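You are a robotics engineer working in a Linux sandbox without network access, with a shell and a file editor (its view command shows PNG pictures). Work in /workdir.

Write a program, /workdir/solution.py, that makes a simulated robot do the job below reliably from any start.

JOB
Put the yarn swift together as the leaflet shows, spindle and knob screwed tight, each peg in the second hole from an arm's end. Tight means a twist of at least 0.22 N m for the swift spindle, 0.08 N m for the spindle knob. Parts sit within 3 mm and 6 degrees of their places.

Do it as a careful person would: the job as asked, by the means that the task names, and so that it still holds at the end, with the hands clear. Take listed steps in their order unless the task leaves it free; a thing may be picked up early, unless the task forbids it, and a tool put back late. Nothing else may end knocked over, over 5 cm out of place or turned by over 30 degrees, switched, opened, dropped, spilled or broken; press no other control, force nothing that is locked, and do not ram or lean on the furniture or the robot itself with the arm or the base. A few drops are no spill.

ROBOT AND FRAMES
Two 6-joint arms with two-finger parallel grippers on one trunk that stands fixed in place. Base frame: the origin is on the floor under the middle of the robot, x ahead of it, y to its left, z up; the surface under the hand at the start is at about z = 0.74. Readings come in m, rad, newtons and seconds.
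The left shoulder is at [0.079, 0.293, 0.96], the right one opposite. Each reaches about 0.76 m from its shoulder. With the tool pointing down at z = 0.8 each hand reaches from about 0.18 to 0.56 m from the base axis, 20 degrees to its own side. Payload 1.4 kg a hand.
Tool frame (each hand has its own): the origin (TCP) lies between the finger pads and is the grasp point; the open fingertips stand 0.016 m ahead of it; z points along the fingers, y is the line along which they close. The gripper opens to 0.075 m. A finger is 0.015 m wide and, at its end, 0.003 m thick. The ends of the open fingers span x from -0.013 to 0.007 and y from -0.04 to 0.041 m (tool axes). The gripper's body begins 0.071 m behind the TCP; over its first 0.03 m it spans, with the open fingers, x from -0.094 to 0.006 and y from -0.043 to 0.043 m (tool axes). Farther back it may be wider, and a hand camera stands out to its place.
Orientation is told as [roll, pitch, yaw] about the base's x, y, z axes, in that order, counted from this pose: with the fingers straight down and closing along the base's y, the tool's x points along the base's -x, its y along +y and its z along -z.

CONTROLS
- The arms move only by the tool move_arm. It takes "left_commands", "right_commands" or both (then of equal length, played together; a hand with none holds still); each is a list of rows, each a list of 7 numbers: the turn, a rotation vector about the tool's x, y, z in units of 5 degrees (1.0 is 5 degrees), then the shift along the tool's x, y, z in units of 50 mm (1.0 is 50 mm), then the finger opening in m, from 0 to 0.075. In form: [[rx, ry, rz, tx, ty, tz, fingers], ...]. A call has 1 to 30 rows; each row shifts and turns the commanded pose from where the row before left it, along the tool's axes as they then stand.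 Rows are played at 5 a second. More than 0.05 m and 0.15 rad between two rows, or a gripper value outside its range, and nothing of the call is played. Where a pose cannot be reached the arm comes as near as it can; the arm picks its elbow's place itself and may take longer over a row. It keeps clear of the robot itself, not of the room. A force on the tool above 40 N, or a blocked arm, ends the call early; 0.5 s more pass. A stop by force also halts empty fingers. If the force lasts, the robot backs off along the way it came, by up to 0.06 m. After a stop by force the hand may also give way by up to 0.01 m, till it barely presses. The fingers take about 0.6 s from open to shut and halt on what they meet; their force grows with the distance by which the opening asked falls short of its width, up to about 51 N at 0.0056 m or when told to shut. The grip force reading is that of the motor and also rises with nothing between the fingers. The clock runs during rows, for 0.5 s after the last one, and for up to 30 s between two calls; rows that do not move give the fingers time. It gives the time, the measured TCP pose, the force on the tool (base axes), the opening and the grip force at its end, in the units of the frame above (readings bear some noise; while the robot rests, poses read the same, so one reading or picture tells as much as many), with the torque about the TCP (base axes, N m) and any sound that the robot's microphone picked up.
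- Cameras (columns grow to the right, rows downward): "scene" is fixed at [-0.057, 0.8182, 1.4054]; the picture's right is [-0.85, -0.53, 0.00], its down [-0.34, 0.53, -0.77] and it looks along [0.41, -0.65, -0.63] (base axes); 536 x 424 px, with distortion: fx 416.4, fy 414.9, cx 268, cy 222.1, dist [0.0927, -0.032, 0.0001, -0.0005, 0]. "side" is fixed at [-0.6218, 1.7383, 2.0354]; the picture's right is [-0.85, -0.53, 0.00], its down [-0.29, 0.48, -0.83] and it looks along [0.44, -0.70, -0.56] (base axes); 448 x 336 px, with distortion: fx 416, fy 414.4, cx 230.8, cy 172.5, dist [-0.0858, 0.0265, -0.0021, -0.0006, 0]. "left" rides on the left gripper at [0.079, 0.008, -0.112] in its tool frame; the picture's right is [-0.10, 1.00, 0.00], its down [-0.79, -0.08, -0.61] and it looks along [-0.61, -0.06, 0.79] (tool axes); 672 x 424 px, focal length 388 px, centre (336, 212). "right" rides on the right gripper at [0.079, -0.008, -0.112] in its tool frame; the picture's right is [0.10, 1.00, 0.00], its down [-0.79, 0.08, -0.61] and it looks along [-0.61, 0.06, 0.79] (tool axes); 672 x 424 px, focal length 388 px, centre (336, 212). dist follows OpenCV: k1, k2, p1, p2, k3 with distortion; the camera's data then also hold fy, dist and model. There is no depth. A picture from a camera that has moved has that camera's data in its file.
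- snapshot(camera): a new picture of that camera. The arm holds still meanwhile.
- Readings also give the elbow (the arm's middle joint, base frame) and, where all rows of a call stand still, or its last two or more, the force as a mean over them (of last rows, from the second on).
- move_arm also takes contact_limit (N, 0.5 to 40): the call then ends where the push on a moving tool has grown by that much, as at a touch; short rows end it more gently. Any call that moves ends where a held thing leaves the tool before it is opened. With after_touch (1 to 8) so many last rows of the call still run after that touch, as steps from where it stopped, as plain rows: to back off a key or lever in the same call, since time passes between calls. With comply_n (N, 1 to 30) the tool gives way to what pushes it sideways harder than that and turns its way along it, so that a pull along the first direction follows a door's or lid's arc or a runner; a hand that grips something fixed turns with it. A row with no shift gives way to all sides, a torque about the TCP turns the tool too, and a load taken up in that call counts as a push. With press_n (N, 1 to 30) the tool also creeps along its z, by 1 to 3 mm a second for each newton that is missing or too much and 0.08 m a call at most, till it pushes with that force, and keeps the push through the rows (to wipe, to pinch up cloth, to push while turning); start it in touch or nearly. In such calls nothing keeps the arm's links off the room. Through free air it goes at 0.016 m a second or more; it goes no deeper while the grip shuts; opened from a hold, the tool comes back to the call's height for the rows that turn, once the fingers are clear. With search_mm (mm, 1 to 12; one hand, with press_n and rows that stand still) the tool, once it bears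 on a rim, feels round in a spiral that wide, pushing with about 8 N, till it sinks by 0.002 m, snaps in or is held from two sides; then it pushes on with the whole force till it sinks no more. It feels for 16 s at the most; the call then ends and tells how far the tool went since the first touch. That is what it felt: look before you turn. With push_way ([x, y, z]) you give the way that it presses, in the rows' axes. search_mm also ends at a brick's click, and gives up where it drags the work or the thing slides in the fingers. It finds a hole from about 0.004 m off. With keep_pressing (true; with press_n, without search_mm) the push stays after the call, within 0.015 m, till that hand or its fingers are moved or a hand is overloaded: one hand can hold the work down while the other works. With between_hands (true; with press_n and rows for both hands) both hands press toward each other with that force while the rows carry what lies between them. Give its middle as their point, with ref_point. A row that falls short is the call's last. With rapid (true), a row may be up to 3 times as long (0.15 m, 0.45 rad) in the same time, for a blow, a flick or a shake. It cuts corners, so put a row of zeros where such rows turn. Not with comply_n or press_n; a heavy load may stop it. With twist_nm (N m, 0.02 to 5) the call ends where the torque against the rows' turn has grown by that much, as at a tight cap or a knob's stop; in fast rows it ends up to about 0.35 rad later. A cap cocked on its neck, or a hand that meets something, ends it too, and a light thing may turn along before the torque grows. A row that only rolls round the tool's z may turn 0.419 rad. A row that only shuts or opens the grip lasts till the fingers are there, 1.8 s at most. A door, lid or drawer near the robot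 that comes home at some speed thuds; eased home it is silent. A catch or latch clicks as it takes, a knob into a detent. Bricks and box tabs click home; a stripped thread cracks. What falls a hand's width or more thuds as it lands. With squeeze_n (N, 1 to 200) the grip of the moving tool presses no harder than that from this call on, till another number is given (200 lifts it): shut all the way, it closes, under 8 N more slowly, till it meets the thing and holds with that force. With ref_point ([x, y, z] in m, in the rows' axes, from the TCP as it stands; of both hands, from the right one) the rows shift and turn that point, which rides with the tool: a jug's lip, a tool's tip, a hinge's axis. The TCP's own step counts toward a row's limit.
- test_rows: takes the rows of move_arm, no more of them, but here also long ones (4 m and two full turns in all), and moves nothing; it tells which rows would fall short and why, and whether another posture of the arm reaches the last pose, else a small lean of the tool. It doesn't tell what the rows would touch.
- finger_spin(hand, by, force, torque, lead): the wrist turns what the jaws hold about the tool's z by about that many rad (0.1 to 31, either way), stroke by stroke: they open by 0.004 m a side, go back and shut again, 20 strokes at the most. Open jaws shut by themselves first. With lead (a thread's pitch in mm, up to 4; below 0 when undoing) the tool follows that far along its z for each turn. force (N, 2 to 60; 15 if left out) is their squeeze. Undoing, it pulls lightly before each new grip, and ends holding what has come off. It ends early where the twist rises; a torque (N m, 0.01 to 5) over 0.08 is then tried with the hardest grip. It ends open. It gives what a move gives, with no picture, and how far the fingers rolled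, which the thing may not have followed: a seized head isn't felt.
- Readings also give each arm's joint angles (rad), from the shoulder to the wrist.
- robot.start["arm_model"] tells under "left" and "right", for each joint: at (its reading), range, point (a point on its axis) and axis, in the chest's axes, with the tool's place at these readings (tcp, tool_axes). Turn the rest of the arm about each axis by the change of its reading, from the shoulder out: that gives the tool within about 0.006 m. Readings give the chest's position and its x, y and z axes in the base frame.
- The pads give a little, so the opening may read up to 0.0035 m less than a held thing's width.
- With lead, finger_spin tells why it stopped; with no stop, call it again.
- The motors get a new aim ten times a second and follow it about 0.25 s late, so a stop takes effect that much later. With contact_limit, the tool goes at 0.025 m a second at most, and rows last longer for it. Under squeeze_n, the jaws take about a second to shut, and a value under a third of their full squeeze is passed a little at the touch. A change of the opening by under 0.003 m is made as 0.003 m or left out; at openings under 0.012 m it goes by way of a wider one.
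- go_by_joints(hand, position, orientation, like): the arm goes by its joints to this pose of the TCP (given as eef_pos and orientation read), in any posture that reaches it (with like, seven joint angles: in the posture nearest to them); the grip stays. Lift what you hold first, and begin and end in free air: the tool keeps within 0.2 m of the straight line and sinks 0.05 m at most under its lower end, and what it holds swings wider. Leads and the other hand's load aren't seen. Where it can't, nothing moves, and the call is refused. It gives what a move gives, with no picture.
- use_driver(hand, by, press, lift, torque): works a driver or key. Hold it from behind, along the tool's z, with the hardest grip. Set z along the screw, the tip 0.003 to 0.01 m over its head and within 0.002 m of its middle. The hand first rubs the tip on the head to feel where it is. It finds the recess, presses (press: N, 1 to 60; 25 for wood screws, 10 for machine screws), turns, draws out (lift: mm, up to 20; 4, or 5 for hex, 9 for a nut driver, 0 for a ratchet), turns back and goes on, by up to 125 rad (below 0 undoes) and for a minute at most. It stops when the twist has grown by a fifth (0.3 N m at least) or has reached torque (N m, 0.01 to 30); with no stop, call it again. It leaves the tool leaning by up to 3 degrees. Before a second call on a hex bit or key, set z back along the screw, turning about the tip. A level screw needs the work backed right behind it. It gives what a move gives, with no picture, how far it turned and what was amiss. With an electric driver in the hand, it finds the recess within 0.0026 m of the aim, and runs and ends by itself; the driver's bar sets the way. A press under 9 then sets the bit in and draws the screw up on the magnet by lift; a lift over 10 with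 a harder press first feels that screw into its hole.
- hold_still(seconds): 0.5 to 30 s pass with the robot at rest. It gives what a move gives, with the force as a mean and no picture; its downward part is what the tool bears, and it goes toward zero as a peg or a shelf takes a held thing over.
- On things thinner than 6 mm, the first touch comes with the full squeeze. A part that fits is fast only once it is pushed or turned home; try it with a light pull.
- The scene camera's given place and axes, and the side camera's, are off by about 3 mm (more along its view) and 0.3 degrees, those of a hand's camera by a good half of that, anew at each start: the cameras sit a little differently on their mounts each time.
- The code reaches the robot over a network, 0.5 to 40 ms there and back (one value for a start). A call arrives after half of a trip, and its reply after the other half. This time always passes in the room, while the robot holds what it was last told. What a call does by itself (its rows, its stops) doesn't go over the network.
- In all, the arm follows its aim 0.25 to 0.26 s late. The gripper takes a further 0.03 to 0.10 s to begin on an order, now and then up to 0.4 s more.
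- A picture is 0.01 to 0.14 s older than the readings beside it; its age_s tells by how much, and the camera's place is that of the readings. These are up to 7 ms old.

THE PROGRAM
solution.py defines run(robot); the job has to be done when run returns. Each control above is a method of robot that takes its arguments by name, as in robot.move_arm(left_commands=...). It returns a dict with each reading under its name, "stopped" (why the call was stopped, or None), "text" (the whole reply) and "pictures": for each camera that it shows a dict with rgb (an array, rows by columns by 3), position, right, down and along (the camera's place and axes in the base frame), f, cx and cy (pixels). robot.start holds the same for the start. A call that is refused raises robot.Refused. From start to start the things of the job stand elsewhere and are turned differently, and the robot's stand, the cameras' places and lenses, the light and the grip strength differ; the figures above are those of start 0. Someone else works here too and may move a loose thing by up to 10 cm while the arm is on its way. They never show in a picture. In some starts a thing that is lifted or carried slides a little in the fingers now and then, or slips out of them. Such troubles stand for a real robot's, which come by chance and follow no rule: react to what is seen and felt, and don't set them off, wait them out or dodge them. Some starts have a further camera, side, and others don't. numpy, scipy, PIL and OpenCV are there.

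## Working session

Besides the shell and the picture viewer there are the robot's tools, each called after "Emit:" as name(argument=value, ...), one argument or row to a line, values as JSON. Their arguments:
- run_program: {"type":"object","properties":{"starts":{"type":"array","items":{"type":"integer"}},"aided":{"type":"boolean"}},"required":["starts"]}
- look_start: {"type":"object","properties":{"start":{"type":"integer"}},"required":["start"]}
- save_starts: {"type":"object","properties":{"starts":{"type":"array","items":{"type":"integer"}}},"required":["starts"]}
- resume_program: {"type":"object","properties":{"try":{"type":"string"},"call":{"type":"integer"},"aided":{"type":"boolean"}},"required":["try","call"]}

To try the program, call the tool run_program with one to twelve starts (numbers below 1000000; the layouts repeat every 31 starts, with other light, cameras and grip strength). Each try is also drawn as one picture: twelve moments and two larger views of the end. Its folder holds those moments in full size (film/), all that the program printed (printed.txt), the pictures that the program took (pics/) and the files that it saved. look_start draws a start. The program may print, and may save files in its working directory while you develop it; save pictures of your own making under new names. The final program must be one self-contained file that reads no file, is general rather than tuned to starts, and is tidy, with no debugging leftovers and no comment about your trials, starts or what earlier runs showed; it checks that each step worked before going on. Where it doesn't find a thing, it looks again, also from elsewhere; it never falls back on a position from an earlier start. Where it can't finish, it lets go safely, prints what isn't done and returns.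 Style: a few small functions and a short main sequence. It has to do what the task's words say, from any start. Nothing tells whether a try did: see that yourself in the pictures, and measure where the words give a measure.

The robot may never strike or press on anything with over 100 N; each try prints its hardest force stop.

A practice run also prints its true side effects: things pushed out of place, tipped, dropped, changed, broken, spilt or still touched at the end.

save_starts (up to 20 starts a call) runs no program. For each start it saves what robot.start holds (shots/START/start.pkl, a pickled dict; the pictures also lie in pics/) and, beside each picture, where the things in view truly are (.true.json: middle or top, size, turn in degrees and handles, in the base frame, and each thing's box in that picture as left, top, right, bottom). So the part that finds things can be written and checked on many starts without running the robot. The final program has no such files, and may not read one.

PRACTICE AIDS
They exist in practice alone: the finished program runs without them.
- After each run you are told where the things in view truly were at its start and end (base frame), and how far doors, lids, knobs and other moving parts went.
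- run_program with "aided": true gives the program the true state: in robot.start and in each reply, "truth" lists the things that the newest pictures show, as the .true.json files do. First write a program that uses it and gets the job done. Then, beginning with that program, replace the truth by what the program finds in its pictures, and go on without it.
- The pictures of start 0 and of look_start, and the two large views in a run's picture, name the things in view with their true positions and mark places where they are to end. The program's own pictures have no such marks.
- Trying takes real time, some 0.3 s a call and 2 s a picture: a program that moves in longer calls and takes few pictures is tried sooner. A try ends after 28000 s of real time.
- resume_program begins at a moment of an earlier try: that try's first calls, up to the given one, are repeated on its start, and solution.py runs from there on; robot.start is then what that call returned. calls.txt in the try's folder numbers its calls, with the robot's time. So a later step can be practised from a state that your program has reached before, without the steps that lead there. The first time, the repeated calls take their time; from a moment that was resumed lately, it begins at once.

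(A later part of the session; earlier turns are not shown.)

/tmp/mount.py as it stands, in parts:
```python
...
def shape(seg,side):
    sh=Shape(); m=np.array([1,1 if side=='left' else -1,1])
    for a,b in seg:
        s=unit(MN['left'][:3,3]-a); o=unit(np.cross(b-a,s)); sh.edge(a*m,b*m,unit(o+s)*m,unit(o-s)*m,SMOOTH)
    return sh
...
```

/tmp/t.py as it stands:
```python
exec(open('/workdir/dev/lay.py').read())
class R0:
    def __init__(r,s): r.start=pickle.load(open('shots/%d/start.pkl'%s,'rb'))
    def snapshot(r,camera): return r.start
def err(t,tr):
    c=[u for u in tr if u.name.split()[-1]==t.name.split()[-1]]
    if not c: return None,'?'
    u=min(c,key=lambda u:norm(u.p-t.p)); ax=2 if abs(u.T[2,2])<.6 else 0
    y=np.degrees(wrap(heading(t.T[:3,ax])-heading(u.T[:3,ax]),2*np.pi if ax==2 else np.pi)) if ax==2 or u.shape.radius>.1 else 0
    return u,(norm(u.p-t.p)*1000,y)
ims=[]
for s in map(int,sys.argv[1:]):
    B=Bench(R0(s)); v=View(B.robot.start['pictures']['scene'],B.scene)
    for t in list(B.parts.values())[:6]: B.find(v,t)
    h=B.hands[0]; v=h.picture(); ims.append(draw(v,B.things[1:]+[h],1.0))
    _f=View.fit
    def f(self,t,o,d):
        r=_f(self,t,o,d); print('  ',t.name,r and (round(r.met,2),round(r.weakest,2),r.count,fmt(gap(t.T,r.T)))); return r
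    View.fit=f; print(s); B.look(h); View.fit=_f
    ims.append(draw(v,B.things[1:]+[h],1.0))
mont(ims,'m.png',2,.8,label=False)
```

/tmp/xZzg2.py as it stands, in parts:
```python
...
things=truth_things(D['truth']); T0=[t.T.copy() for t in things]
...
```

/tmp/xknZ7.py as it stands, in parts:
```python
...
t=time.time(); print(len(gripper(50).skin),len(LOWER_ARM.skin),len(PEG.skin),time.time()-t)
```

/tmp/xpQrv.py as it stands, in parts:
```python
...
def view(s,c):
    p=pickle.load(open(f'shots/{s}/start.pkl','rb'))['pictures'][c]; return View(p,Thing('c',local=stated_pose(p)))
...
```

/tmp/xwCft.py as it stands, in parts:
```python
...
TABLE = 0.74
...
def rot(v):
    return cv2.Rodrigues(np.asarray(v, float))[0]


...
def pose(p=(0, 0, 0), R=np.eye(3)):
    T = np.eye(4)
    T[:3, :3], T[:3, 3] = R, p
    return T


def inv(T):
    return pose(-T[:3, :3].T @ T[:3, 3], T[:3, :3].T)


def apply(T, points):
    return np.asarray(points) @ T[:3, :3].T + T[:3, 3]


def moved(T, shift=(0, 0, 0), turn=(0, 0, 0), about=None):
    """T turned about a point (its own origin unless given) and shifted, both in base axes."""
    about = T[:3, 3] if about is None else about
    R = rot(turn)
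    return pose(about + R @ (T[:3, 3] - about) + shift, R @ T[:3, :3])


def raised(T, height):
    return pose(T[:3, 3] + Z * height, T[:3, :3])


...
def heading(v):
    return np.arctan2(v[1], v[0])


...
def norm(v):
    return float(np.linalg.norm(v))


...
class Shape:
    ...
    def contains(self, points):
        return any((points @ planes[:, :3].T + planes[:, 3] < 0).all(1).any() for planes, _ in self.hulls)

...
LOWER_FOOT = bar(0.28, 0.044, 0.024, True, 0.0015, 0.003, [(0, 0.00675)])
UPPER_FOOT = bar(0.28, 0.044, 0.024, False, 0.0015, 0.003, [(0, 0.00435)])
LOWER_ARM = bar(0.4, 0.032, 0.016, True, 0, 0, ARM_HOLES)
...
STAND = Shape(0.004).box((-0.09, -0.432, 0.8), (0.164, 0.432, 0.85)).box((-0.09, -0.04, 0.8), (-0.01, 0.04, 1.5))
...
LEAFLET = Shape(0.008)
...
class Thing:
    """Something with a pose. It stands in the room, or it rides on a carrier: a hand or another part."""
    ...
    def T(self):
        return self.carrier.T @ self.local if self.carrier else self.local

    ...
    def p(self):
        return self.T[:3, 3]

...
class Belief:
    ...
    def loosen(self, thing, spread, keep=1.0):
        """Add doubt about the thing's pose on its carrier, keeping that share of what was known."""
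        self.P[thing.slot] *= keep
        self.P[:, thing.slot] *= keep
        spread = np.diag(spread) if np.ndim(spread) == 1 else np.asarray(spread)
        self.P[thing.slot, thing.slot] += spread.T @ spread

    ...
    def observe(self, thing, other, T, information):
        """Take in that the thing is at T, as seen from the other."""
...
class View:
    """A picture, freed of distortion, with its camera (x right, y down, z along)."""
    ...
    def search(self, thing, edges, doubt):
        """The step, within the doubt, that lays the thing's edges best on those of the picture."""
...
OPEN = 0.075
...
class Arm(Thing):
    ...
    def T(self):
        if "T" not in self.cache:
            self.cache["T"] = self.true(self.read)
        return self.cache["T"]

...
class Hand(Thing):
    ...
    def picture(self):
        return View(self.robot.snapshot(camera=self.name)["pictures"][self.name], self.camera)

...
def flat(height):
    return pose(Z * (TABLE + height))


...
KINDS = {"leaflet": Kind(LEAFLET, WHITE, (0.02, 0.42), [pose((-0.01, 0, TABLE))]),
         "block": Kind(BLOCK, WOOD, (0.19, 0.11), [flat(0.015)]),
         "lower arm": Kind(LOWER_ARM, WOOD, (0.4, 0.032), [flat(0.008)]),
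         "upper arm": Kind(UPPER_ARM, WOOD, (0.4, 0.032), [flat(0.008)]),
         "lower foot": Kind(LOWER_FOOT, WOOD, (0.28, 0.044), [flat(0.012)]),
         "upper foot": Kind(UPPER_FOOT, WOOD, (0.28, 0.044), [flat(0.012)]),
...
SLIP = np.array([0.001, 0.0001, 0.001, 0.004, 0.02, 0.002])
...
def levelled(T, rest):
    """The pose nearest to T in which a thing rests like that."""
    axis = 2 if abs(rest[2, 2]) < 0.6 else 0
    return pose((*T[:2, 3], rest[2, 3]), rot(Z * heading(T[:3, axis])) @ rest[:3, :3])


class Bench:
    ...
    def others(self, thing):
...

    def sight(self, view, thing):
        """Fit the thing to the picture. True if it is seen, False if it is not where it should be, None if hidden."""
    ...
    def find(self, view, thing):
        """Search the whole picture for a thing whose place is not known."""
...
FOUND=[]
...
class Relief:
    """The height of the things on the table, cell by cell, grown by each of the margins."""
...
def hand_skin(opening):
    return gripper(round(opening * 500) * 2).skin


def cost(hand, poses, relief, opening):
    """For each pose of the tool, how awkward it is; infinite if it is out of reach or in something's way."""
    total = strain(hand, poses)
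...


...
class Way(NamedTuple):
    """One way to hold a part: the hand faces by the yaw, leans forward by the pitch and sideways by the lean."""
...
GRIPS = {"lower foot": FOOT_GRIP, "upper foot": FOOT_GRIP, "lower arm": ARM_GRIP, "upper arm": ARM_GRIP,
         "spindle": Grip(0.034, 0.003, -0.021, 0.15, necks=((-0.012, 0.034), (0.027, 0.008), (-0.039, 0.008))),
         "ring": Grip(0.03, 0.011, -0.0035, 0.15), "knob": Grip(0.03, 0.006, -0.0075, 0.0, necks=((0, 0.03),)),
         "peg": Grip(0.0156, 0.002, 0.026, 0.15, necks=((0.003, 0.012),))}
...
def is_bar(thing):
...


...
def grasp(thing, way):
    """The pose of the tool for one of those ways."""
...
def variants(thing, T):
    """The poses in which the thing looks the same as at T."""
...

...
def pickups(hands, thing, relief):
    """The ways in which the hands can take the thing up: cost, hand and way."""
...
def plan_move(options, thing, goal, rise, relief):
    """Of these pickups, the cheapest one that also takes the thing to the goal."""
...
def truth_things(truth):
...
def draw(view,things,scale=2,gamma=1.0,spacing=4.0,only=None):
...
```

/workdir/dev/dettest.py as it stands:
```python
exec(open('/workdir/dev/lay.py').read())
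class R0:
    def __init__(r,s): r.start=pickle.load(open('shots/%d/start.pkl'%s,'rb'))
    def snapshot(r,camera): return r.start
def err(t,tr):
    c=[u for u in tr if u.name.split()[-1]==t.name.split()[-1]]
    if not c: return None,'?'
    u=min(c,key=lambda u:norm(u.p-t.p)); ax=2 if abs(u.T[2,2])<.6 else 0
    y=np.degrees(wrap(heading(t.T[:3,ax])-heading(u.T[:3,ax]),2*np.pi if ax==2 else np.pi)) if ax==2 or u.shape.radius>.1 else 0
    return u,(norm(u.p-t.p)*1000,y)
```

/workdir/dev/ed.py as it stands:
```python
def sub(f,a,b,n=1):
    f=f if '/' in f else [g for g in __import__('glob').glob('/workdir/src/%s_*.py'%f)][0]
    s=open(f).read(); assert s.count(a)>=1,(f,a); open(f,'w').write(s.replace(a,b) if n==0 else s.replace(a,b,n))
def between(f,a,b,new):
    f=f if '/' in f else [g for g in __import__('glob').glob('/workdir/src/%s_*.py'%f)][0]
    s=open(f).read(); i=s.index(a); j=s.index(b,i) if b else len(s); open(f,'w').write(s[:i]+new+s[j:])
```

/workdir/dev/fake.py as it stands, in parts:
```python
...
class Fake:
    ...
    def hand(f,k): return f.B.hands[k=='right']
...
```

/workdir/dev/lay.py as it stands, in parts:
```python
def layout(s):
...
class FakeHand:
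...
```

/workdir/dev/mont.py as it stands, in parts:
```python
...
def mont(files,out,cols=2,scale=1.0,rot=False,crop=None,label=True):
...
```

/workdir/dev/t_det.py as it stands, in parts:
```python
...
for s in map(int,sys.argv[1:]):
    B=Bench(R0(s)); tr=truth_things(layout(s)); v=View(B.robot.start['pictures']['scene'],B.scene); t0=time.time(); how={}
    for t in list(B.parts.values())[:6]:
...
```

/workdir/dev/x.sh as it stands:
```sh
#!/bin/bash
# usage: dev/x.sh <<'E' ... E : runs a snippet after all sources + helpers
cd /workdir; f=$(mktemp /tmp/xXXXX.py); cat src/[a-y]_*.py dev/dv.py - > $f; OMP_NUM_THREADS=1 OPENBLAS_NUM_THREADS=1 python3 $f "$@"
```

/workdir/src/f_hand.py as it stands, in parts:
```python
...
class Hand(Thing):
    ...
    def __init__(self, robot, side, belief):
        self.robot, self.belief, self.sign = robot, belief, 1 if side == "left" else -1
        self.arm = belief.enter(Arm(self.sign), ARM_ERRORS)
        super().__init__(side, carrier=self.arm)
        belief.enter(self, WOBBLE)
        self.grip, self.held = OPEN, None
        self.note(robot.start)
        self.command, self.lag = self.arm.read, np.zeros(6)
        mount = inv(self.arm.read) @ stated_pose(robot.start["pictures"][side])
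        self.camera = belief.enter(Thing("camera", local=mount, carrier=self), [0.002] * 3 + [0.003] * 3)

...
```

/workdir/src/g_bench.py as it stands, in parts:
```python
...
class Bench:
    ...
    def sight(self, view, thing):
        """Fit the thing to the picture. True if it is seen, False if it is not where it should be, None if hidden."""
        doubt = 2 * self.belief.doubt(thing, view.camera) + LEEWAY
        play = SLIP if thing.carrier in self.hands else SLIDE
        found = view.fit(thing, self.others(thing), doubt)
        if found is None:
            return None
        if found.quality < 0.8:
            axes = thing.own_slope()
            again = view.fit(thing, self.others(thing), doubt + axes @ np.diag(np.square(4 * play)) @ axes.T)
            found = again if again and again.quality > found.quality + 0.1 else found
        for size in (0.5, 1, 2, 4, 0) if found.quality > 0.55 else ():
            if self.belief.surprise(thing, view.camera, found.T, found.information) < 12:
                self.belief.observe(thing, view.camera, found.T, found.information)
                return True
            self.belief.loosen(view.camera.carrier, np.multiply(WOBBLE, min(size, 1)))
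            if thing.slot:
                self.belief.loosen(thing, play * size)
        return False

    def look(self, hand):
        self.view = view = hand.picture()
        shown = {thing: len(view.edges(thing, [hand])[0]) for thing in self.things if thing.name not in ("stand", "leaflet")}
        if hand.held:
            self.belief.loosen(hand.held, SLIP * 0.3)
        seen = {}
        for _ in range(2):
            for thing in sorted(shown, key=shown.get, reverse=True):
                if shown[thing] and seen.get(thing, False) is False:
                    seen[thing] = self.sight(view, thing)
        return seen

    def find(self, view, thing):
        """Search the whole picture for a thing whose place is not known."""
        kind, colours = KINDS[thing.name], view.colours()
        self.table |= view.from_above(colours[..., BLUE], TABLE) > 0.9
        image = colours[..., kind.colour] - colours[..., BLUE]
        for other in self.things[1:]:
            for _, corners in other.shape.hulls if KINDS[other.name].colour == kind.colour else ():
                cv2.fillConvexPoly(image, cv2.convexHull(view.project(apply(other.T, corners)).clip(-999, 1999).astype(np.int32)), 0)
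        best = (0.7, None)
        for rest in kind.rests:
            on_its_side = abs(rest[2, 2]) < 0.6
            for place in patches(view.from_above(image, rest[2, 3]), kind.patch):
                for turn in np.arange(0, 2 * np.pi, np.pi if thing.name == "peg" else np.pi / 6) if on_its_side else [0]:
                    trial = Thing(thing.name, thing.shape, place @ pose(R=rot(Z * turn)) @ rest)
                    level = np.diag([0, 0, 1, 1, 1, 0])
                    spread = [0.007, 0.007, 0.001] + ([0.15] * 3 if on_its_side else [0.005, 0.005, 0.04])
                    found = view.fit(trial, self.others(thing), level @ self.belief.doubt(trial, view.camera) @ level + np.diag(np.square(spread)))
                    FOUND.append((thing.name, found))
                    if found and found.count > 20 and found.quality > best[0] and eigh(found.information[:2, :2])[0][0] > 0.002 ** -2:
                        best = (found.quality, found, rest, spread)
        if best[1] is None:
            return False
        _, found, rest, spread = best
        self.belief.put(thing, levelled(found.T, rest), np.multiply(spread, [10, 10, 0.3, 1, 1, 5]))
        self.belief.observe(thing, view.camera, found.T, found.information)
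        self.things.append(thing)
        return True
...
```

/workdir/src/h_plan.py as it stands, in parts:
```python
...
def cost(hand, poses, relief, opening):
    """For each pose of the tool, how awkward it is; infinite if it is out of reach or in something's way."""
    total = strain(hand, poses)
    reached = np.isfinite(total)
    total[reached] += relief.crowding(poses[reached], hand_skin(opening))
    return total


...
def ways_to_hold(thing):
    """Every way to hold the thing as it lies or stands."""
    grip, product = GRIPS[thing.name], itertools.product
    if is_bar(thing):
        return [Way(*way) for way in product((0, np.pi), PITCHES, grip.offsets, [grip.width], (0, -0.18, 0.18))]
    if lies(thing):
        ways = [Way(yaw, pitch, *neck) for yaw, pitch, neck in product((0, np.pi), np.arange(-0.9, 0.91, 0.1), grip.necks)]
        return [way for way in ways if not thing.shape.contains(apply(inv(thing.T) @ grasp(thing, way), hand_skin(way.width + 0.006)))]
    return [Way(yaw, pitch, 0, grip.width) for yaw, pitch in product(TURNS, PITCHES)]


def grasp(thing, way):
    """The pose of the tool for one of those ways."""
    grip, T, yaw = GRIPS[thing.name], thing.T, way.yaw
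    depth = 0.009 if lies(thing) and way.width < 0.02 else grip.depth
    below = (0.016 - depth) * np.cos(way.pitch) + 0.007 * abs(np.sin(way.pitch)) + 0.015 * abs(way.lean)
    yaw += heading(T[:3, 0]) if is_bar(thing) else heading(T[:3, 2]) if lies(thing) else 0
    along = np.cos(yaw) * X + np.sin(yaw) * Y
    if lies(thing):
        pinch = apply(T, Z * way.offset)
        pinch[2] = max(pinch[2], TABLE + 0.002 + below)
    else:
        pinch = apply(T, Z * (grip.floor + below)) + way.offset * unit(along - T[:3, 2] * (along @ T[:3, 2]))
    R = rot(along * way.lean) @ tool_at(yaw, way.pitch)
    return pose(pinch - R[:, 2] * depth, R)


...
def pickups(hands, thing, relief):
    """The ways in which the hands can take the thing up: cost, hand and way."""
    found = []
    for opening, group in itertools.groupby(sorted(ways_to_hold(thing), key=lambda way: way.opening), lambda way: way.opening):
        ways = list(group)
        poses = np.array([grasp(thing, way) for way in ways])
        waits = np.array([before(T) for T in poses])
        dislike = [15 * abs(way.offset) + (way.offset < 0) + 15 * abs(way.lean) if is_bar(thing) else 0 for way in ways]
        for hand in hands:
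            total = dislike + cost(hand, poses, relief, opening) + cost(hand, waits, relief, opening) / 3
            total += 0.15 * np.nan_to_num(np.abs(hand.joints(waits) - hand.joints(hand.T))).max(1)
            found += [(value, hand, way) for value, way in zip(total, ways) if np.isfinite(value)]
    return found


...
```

View /workdir/m.png

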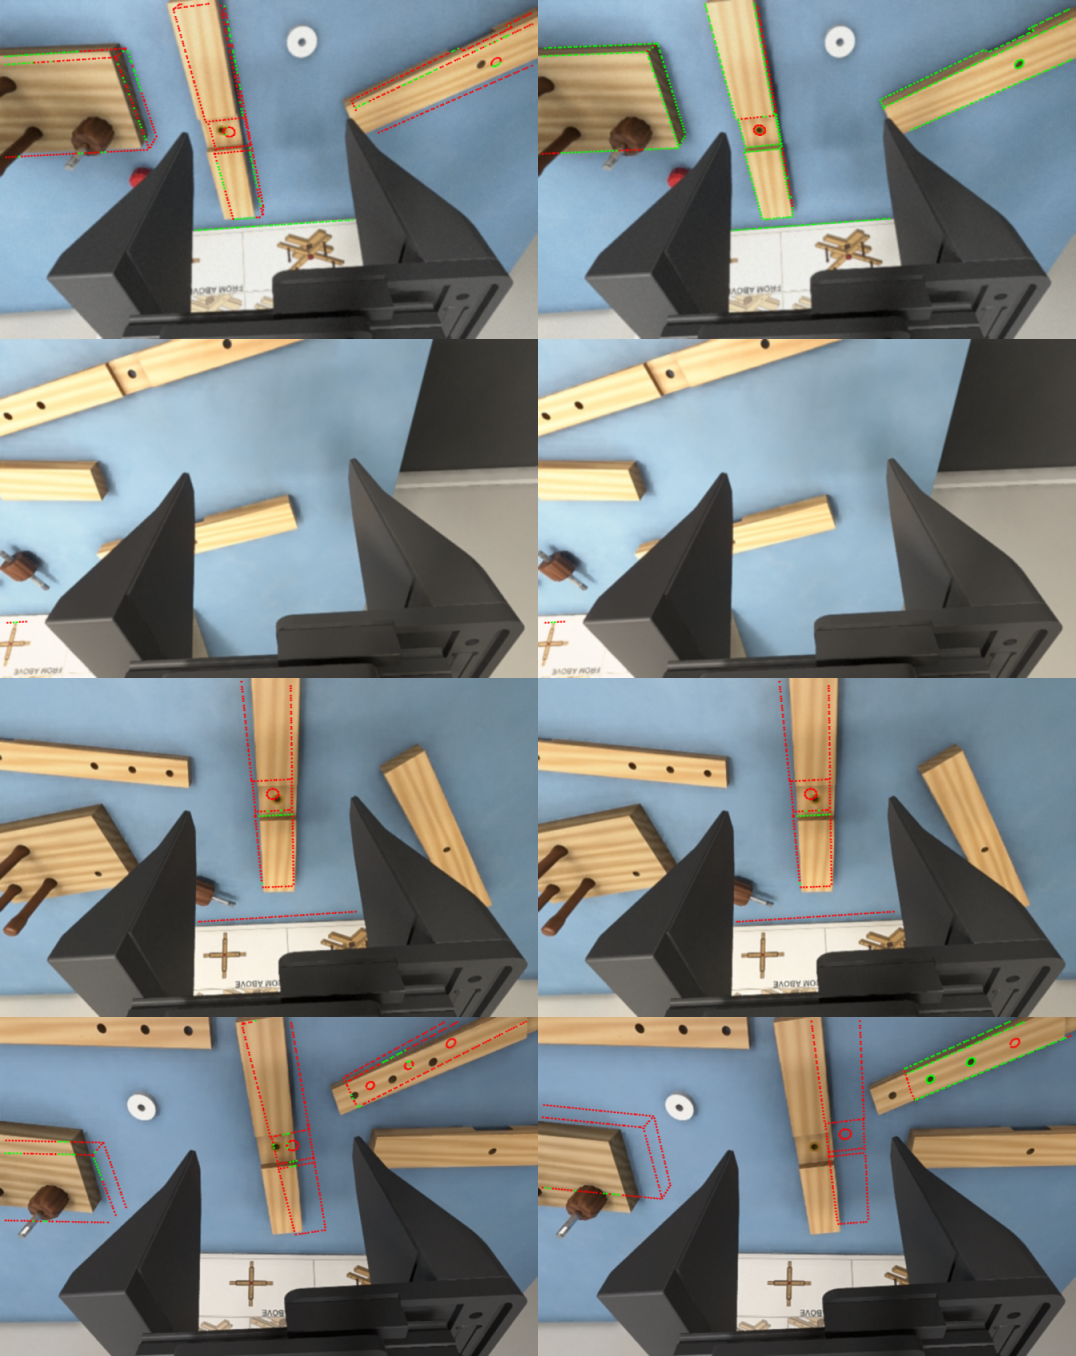

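```bash
cd /workdir; PYTHONPATH=dev python3 - <<'E'
from ed import *
between('g','    def look(self, hand):','    def find(self','''    def align(self, view):
        """While the arm's error is large, first lay the edges of all things together on the picture."""
        middle = Thing("middle", local=pose(apply(view.camera.T, 0.35 * Z)))
        for _ in range(2):
            doubt, edges = self.belief.doubt(middle, view.camera), []
            for thing in self.things[1:]:
                edges.append(view.edges(thing, self.others(thing)))
                edges[-1][0][:, :3] = apply(thing.T, edges[-1][0][:, :3]) - middle.p
            if np.trace(doubt[:3, :3]) > 0.012 ** 2 and sum(len(rows) for rows, _, _ in edges) > 80:
                step = view.search(middle, [np.concatenate(part) for part in zip(*edges)], doubt)
                self.belief.observe(middle, view.camera, moved(middle.T, step[:3], step[3:]), 4 * np.linalg.inv(doubt))

    def look(self, hand):
        self.view = view = hand.picture()
        if hand.held:
            self.belief.loosen(hand.held, SLIP * 0.3)
        elif not hand.aligned:
            self.align(view)
        shown = {thing: len(view.edges(thing, [hand])[0]) for thing in self.things if thing.name not in ("stand", "leaflet")}
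        seen = {}
        for _ in range(2):
            for thing in sorted(shown, key=shown.get, reverse=True):
                if shown[thing] and seen.get(thing, False) is False:
                    seen[thing] = self.sight(view, thing)
        hand.aligned += sum(map(bool, seen.values())) > 1
        return seen

''')
sub('f','self.grip, self.held = OPEN, None','self.grip, self.held, self.aligned = OPEN, None, 0')
sub('g','''if found.quality > 0.55 else ()''','''if found.quality > 0.55 + min(12 * norm(found.T[:3, 3] - thing.p), 0.25) else ()''')
E
cat >> dev/t_det.py <<'E'
E
sed -i 's/tr=truth_things(layout(s))/tr=truth_things(layout(s%31))/' dev/t_det.py
(dev/x.sh $(seq 0 25) < dev/t_det.py > /tmp/o1 & dev/x.sh $(seq 26 30) $(seq 100 119) < dev/t_det.py > /tmp/o2; wait); cat /tmp/o1 /tmp/o2 | grep '!'; cat /tmp/o1 /tmp/o2 | grep -c 'lea -'
```

```text
0 lea s 6/0 | blo s++ 4/-0 | Lar s 3/-0 | Uar - | Lfo s!+ 4/-1 | Ufo s++ 3/0 | kno r 4/0 | rin l+ 1/0 | spi l+ 2/0 7s
1 lea s ? | blo s! ? | Lar l 11/-4 | Uar - | Lfo - | Ufo l 16/-4!! | kno - | rin r 35/0!! | spi l 29/-1!! 6s
2 lea - | blo s+ 4/-0 | Lar s 7/0~ | Uar s 6/1~ | Lfo s++ 6/-1 | Ufo s+ 6/-0 | kno l! 8/0 | rin r 11/0 | spi r 8/0 9s
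13 lea - | blo - | Lar - | Uar l+ 13/1 | Lfo s+ 10/0 | Ufo l 16/-0!! | kno l 12/0 | rin - | spi l 11/0 7s
14 lea s 14/-1 | blo l+ 18/-0!! | Lar s!+ 14/-0 | Uar s 16/0!! | Lfo s++ 15/-0 | Ufo s++ 14/-0 | kno - | rin r 23/0!! | spi r 21/-0!! 9s
22 lea - | blo s+! 4/-1 | Lar - | Uar - | Lfo s+ 2/-0 | Ufo - | kno l 3/0 | rin - | spi l 3/-0 8s
28 lea s ? | blo s++ 1/-0 | Lar s+ 3/0 | Uar r 0/-0 | Lfo s! 3/-0 | Ufo s+ 3/-0 | kno - | rin l 4/0 | spi - 7s
30 lea - | blo s++ 3/-1 | Lar s!+ 2/1~ | Uar l 4/-0~ | Lfo s+ 4/-1 | Ufo s+ 4/-0 | kno - | rin l 4/0 | spi l. 4/-1 7s
103 lea - | blo s++ 6/0 | Lar s!+ 6/0~ | Uar s 9/1~ | Lfo s++ 7/-0 | Ufo l 8/0 | kno r 6/0 | rin - | spi l+ 6/2 10s
104 lea - | blo s++ 0/0 | Lar s+ 3/-0 | Uar s+ 2/-0 | Lfo s++ 2/0 | Ufo s+ 2/0 | kno l+ 1/0 | rin r 1/0 | spi l+ 3/-35!! 7s
107 lea s 8/-0 | blo s++ 7/-0 | Lar s! 7/0 | Uar - | Lfo s+ 7/1 | Ufo s+ 8/0 | kno - | rin r 9/0 | spi r 7/-0 9s
113 lea - | blo s++ 7/0 | Lar s++ 7/0~ | Uar - | Lfo s+ 8/-0 | Ufo s+ 9/-0 | kno l 8/0 | rin l 7/0 | spi r 8/109!! 8s
114 lea - | blo s++ 1/0 | Lar s 2/-0 | Uar s++ 1/0 | Lfo s+ 2/-0 | Ufo l 2/0 | kno l! 6/0 | rin l 2/0 | spi - 8s
25
```

```bash
cd /workdir; cat dev/dettest.py - > /tmp/t.py <<'E'
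ims=[]
for s in map(int,sys.argv[1:]):
    B=Bench(R0(s)); v=View(B.robot.start['pictures']['scene'],B.scene); t=B.parts['leaflet']
    FOUND.clear(); ok=B.find(v,t); q=sorted([(round(f.met,2),round(f.weakest,2),f.count,round(1e3/np.sqrt(eigh(f.information[:2,:2])[0][0]),1)) for _,f in FOUND if f],reverse=True)
    print(s,ok,str(q[:2]).replace('np.float64',''))
    if len(ims)<6 and not ok: ims.append(draw(v,[Thing('l',LEAFLET,f.T) for _,f in FOUND if f],1.0))
mont(ims,'m.png',3,1,label=False)
E
dev/x.sh 2 3 5 7 8 11 12 13 15 16 18 19 21 22 23 25 30 < /tmp/t.py
```

```text
2 False [((1.0), (1.0), 47, (2.3)), ((0.67), (0.4), 39, (160.6))]
3 False [((1.0), (1.0), 51, (2.2))]
5 False [((1.0), (1.0), 40, (2.3)), ((0.79), (0.07), 48, (65.6))]
7 False [((0.98), (0.93), 65, (2.5)), ((0.56), (0.44), 57, (6.6))]
8 False [((0.97), (0.9), 62, (2.1))]
11 False [((1.0), (1.0), 46, (2.5)), ((0.33), (0.21), 36, (8.1))]
12 False [((0.96), (0.79), 50, (2.9))]
13 False [((1.0), (1.0), 38, (2.6)), ((0.67), (0.07), 43, (201.3))]
15 False [((1.0), (1.0), 43, (2.2)), ((0.83), (0.59), 29, (53.3))]
16 False [((0.76), (0.42), 46, (6.2)), ((0.71), (0.22), 59, (4.3))]
18 False [((1.0), (1.0), 47, (2.1)), ((0.56), (0.07), 52, (3.7))]
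19 False [((0.94), (0.73), 54, (3.7)), ((0.46), (0.05), 61, (9.8))]
21 False [((1.0), (1.0), 57, (2.7))]
22 False [((1.0), (1.0), 42, (2.7)), ((0.58), (0.11), 45, (5.8))]
23 False [((0.96), (0.76), 47, (3.2))]
25 False [((0.98), (0.89), 55, (2.9)), ((0.65), (0.29), 60, (8.1))]
30 False [((1.0), (1.0), 58, (2.0)), ((0.61), (0.46), 54, (3.5))]
```

View /workdir/m.png

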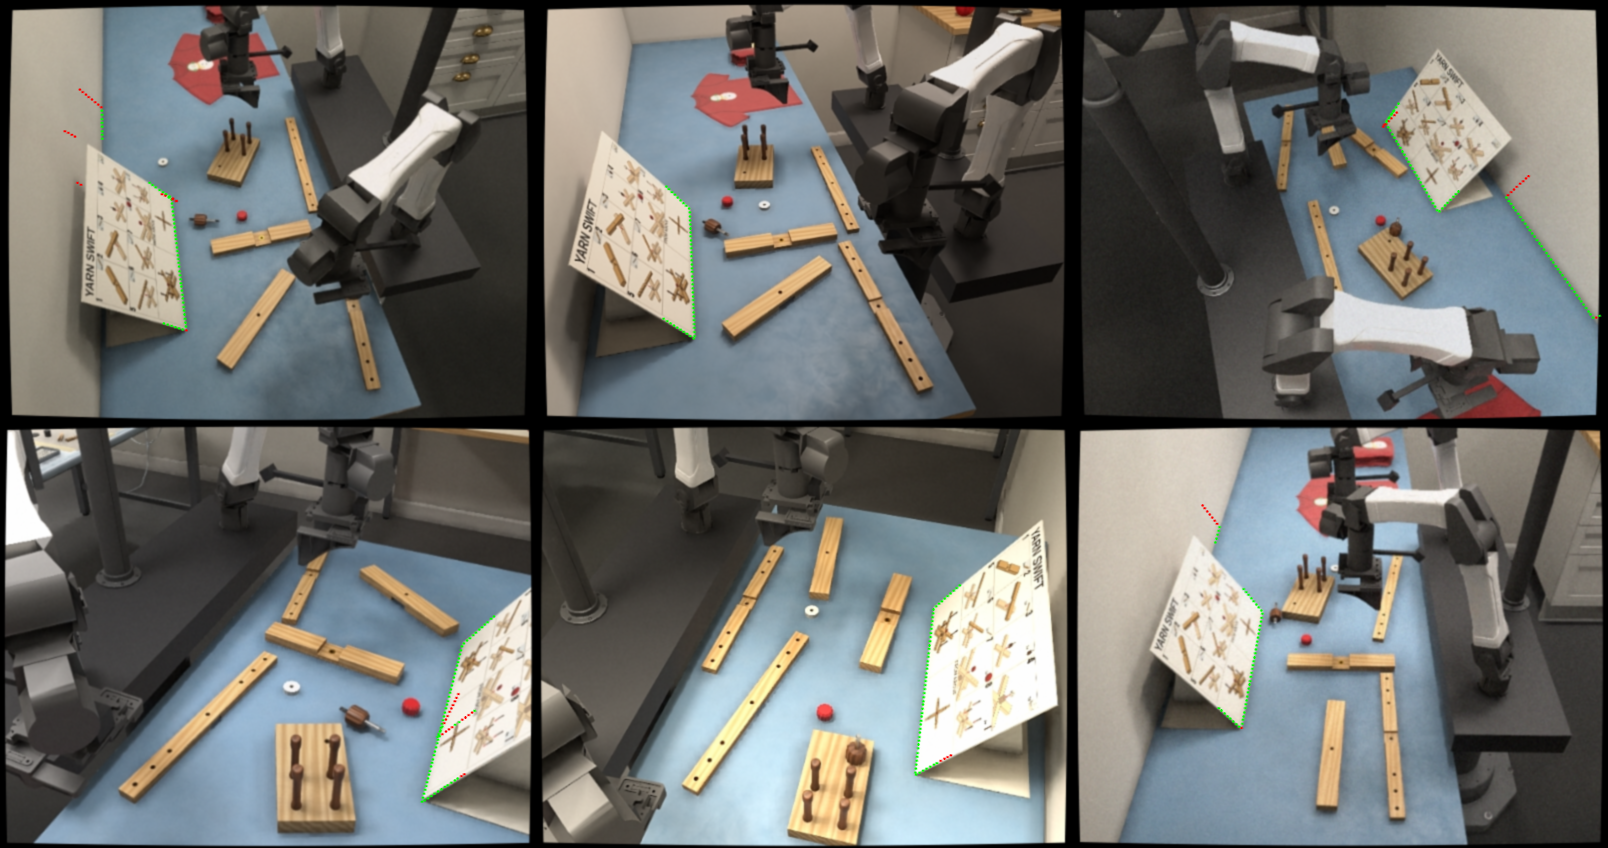

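```bash
cd /workdir; PYTHONPATH=dev python3 - <<'E'
from ed import *
sub('g','> 0.002 ** -2:','> 0.005 ** -2:')
E
cat dev/dettest.py - > /tmp/t.py <<'E'
out={}
for s in range(31):
    tr=truth_things(layout(s)); got={}
    for s2 in [s]+[k for k in range(100,120) if k%31==s]:
        B=Bench(R0(s2)); v=View(B.robot.start['pictures']['scene'],B.scene)
        for n in ('leaflet','block'):
            if B.find(v,B.parts[n]): got.setdefault(n,B.parts[n].T)
        if len(got)<2:
            for h in B.hands:
                B.look(h)
                for n in ('leaflet','block'):
                    if B.parts[n] not in B.things and B.find(B.view,B.parts[n]): got.setdefault(n,B.parts[n].T)
    L=[(t.name,t.T) for t in tr]
    lf=[x for x in layout(s) if x['name']=='leaflet']
    L.append(('leaflet',pose([*lf[0]['centre'][:2],TABLE],rot(Z*np.radians(lf[0]['yaw']+90)))@pose(-.0965*X) if lf else got.get('leaflet')))
    pegs=np.array([t.p for t in tr if t.name=='peg'])
    if not any(t.name=='block' for t in tr):
        T=min(variants(Thing('b',LOWER_ARM),levelled(got['block'],flat(.015))),key=lambda T:norm(apply(T,X*.0425)[:2]-pegs.mean(0)[:2]))
        T[:2,3]+=pegs.mean(0)[:2]-apply(T,X*.0425)[:2]; L.append(('block',T))
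    out[s]=L; l=dict(L)['leaflet']
    print(s,len(L),None if l is None else (l[:2,3].round(3),round(np.degrees(heading(l[:3,0])))),end='; ')
pickle.dump(out,open('dev/layouts.pkl','wb'))
print([ (s,t['centre'],t['tilt']) for s in (5,12,20,3) for t in layout(s) if 'swift spindle' in t['name']])
E
dev/x.sh < /tmp/t.py | sed 's/array//g'
```

```text
0 13 (([0.64, 0.13]), 0); 1 13 (([0.68, 0.05]), 0); 2 13 (([0.63, 0.18]), 0); 3 13 (([0.68, 0.14]), -1); 4 13 (([0.68, 0.14]), 0); 5 13 (([0.61, 0.28]), 0); 6 13 (([0.67, 0.15]), 0); 7 13 (([0.62, 0.02]), 2); 8 13 (([0.62, 0.1 ]), 3); 9 13 (([0.6 , 0.32]), -4); 10 13 (([0.64, 0.13]), 0); 11 13 (([0.64, 0.13]), 0); 12 13 (([0.61, 0.1 ]), -5); 13 13 (([0.62, 0.2 ]), 1); 14 13 (([0.63, 0.06]), 2); 15 13 (([0.68, 0.36]), -2); 16 13 (([0.72, 0.14]), -1); 17 13 (([0.64, 0.23]), 0); 18 13 (([0.62, 0.1 ]), 4); 19 13 (([0.69, 0.13]), 0); 20 13 (([0.61, 0.08]), 3); 21 13 (([0.62, 0.15]), 1); 22 13 (([0.69, 0.35]), 1); 23 13 (([0.62, 0.23]), -2); 24 13 (([0.73, 0.24]), 2); 25 13 (([0.62, 0.15]), -4); 26 13 (([0.62, 0.27]), -2); 27 13 (([0.74, 0.18]), 0); 28 13 (([0.69, 0.03]), 4); 29 13 (([0.68, 0.08]), 0); 30 13 (([0.73, 0.16]), 0); [(5, [0.45, 0.035, 0.795], 2), (12, [0.54, 0.077, 0.757], 108), (20, [0.542, -0.066, 0.756], 107), (3, [0.611, 0.053, 0.757], 90)]
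```

```bash
cd /workdir; cat > dev/plantest.py <<'E'
exec(open('/workdir/dev/lay.py').read())
LAY=pickle.load(open('/workdir/dev/layouts.pkl','rb'))
def things_of(s): return [Thing('stand',STAND)]+[Thing(n,KINDS[n].shape,T) for n,T in LAY[s]]
HANDS=[FakeHand(1),FakeHand(-1)]
E
cat dev/plantest.py - > dev/t_pick.py <<'E'
for s in map(int,sys.argv[1:]):
    th=things_of(s); out=[]
    for t in th:
        if t.name not in GRIPS: continue
        rel=Relief([o for o in th if o is not t]); op=pickups(HANDS,t,rel)
        b=min(op,key=lambda o:o[0]) if op else None
        if not b or b[0]>5: out.append('%s %s'%(t.name,'NONE' if not b else '%.1f %s %s'%(b[0],b[1],np.round(b[2],2).tolist())))
    print(s,' | '.join(out))
E
(dev/x.sh $(seq 0 15) < dev/t_pick.py > /tmp/o1 & dev/x.sh $(seq 16 30) < dev/t_pick.py > /tmp/o2; wait); cat /tmp/o1 /tmp/o2
```

```text
0 
1 
2 
3 
4 
5 
6 
7 
8 
9 
10 
11 
12 
13 
14 
15 
16 
17 
18 
19 spindle NONE
20 
21 
22 
23 
24 
25 
26 
27 
28 spindle NONE
29 
30 
```

```bash
cd /workdir; PYTHONPATH=dev python3 - <<'E'
from ed import *
sub('h','''        ways = [Way(yaw, pitch, *neck) for yaw, pitch, neck in product((0, np.pi), np.arange(-0.9, 0.91, 0.1), grip.necks)]
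        return [way for way in ways if not thing.shape.contains(apply(inv(thing.T) @ grasp(thing, way), hand_skin(way.width + 0.006)))]
''','''        ways = [Way(yaw, pitch, *neck) for yaw, pitch, neck in product((0, np.pi), np.arange(-0.9, 0.91, 0.1), grip.necks)]
        return [way._replace(lean=lean) for way in ways for lean in (0, -0.2, 0.2, -0.4, 0.4)
                if not thing.shape.contains(apply(inv(thing.T) @ grasp(thing, way), hand_skin(way.width + 0.006)))]
''')
sub('h','+ 0.015 * abs(way.lean)','+ (0.015 if is_bar(thing) else way.opening / 2) * abs(way.lean)')
sub('h','''[15 * abs(way.offset) + (way.offset < 0) + 15 * abs(way.lean) if is_bar(thing) else 0 for way in ways]''',
 '''[15 * abs(way.offset) + (way.offset < 0) + 15 * abs(way.lean) if is_bar(thing) else 4 * abs(way.lean) for way in ways]''')
sub('h','''    reached = np.isfinite(total)
    total[reached] += cost(hand, poses[reached], relief, width + 0.012)''','''    reached = np.isfinite(total)
    total[reached] += cost(hand, poses[reached], relief, width + 0.012) + 8 * np.abs(poses[reached, 2, 1])''')
E
cat dev/plantest.py - > /tmp/t.py <<'E'
site=pose([.39,.2,.752])
for s in map(int,sys.argv[1:]):
    th=things_of(s); t=[t for t in th if t.name=='spindle'][0]
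    keep=[o for o in th if o is not t and 'foot' not in o.name]
    rel=Relief(keep); t0=time.time(); op=pickups(HANDS,t,rel); t1=time.time()
    rel2=Relief([o for o in keep if o.name in('stand','block','peg','leaflet')]+[Thing('',LOWER_FOOT,site),Thing('',UPPER_FOOT,site@pose(R=rot(Z*np.pi/2)))])
    b=min(op,key=lambda o:o[0]) if op else None
    d=plan_move(op,t,raised(site,.045),.04,rel2)
    f=lambda b:'NONE' if not b or not b[1] else '%.1f %s %s'%(b[0],b[1],np.round(b[2],3).tolist())
    print(s,t.p[:2].round(2),'dir %.0f'%np.degrees(heading(t.T[:3,2])),'pick',f(b),'| direct',f(d),'%.1fs %.1fs'%(t1-t0,time.time()-t1))
E
(dev/x.sh $(seq 0 15) < /tmp/t.py > /tmp/o1 & dev/x.sh $(seq 16 30) < /tmp/t.py > /tmp/o2; wait); cat /tmp/o1 /tmp/o2
```

```text
0 [ 0.44 -0.  ] dir 0 pick 2.2 l [5.498, 0.45, 0.0, 0.034, 0.0] | direct 2.8 l [0.0, 0.15, 0.0, 0.034, 0.0] 0.1s 0.1s
1 [0.56 0.04] dir 18 pick 0.3 l [0.0, 0.8, -0.039, 0.008, 0.0] | direct NONE 0.5s 0.0s
2 [0.55 0.08] dir 163 pick 0.2 l [3.142, 0.5, 0.027, 0.008, 0.0] | direct 1.8 l [3.142, 0.9, 0.027, 0.008, 0.0] 0.3s 0.1s
3 [0.61 0.05] dir 131 pick 0.3 l [3.142, 0.8, 0.027, 0.008, 0.0] | direct 1.7 l [3.142, 0.9, 0.027, 0.008, 0.0] 0.3s 0.0s
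4 [ 0.55 -0.07] dir 166 pick 0.6 r [3.142, 0.6, -0.039, 0.008, 0.0] | direct 3.2 l [3.142, 0.9, 0.027, 0.008, -0.2] 0.3s 0.1s
5 [0.45 0.04] dir 0 pick 0.9 r [0.262, 0.6, 0.0, 0.034, 0.0] | direct 1.9 l [0.262, 0.6, 0.0, 0.034, 0.0] 0.1s 0.0s
6 [ 0.5  -0.08] dir -12 pick 0.2 r [0.0, 0.5, -0.039, 0.008, 0.0] | direct NONE 0.3s 0.0s
7 [ 0.5  -0.08] dir -15 pick 0.2 r [0.0, 0.5, -0.039, 0.008, 0.0] | direct NONE 0.3s 0.1s
8 [ 0.52 -0.12] dir 0 pick 2.2 r [0.262, 0.45, 0.0, 0.034, 0.0] | direct 3.5 r [6.021, 0.6, 0.0, 0.034, 0.0] 0.0s 0.0s
9 [0.47 0.13] dir 28 pick 0.3 l [0.0, 0.5, 0.027, 0.008, 0.0] | direct 4.5 l [0.0, -0.2, 0.027, 0.008, -0.2] 0.4s 0.0s
10 [0.55 0.02] dir 57 pick 0.5 r [0.0, 0.6, -0.012, 0.034, 0.0] | direct 4.7 l [0.0, -0.3, 0.027, 0.008, -0.4] 0.3s 0.1s
11 [ 0.6  -0.06] dir -51 pick 0.9 l [0.0, 0.8, -0.039, 0.008, 0.0] | direct NONE 0.3s 0.0s
12 [0.54 0.08] dir -95 pick 0.6 l [0.0, 0.8, -0.012, 0.034, 0.0] | direct NONE 0.3s 0.1s
13 [0.56 0.12] dir -120 pick 0.7 r [3.142, 0.7, 0.027, 0.008, 0.0] | direct 3.4 l [3.142, 0.6, 0.027, 0.008, -0.2] 0.2s 0.0s
14 [ 0.52 -0.12] dir -61 pick 0.5 l [0.0, 0.8, -0.039, 0.008, 0.0] | direct 3.1 r [0.0, -0.4, 0.027, 0.008, 0.2] 0.2s 0.0s
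15 [0.52 0.02] dir 0 pick 2.3 l [5.76, 0.6, 0.0, 0.034, 0.0] | direct 3.2 l [5.76, 0.45, 0.0, 0.034, 0.0] 0.0s 0.0s
16 [ 0.58 -0.08] dir 5 pick 0.4 r [0.0, 0.6, 0.027, 0.008, 0.0] | direct NONE 0.5s 0.1s
17 [0.46 0.01] dir 0 pick 2.2 l [5.76, 0.45, 0.0, 0.034, 0.0] | direct 2.9 l [5.76, 0.3, 0.0, 0.034, 0.0] 0.1s 0.0s
18 [ 0.48 -0.03] dir 153 pick 0.3 l [3.142, 0.6, -0.039, 0.008, 0.0] | direct 2.5 l [3.142, 0.9, 0.027, 0.008, 0.0] 0.3s 0.0s
19 [0.61 0.02] dir 34 pick 2.1 l [0.0, 0.6, 0.027, 0.008, -0.4] | direct NONE 0.2s 0.0s
20 [ 0.54 -0.07] dir -95 pick 0.4 r [3.142, 0.9, -0.039, 0.008, 0.0] | direct 4.5 r [0.0, -0.6, 0.027, 0.008, -0.2] 0.2s 0.0s
21 [ 0.54 -0.12] dir 103 pick 0.4 l [3.142, 0.9, 0.027, 0.008, 0.0] | direct 1.8 l [3.142, 0.9, 0.027, 0.008, 0.0] 0.2s 0.0s
22 [0.54 0.16] dir 152 pick 0.3 l [3.142, 0.6, -0.039, 0.008, 0.0] | direct 2.5 l [3.142, 0.9, 0.027, 0.008, 0.0] 0.2s 0.0s
23 [0.46 0.14] dir 142 pick 0.2 l [3.142, 0.4, -0.039, 0.008, 0.0] | direct 2.7 l [3.142, 0.9, -0.012, 0.034, 0.0] 0.2s 0.0s
24 [0.64 0.16] dir -44 pick 0.3 l [0.0, 0.7, -0.039, 0.008, 0.0] | direct NONE 0.2s 0.0s
25 [ 0.65 -0.25] dir 64 pick 0.7 r [0.0, 0.9, -0.039, 0.008, 0.0] | direct NONE 0.2s 0.0s
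26 [0.44 0.15] dir 164 pick 0.3 l [3.142, 0.2, -0.039, 0.008, 0.0] | direct 6.3 l [3.142, 0.9, -0.012, 0.034, -0.4] 0.2s 0.0s
27 [ 0.55 -0.04] dir 179 pick 0.6 r [3.142, 0.6, -0.039, 0.008, 0.0] | direct 4.6 l [3.142, 0.6, -0.012, 0.034, -0.2] 0.2s 0.0s
28 [ 0.6  -0.08] dir 88 pick 1.5 r [0.0, 0.8, -0.039, 0.008, -0.2] | direct 3.8 l [3.142, 0.8, 0.027, 0.008, 0.4] 0.2s 0.0s
29 [ 0.59 -0.  ] dir -18 pick 0.3 l [0.0, 0.7, -0.039, 0.008, 0.0] | direct NONE 0.2s 0.0s
30 [0.64 0.11] dir -16 pick 0.3 l [0.0, 0.7, -0.039, 0.008, 0.0] | direct NONE 0.2s 0.0s
```

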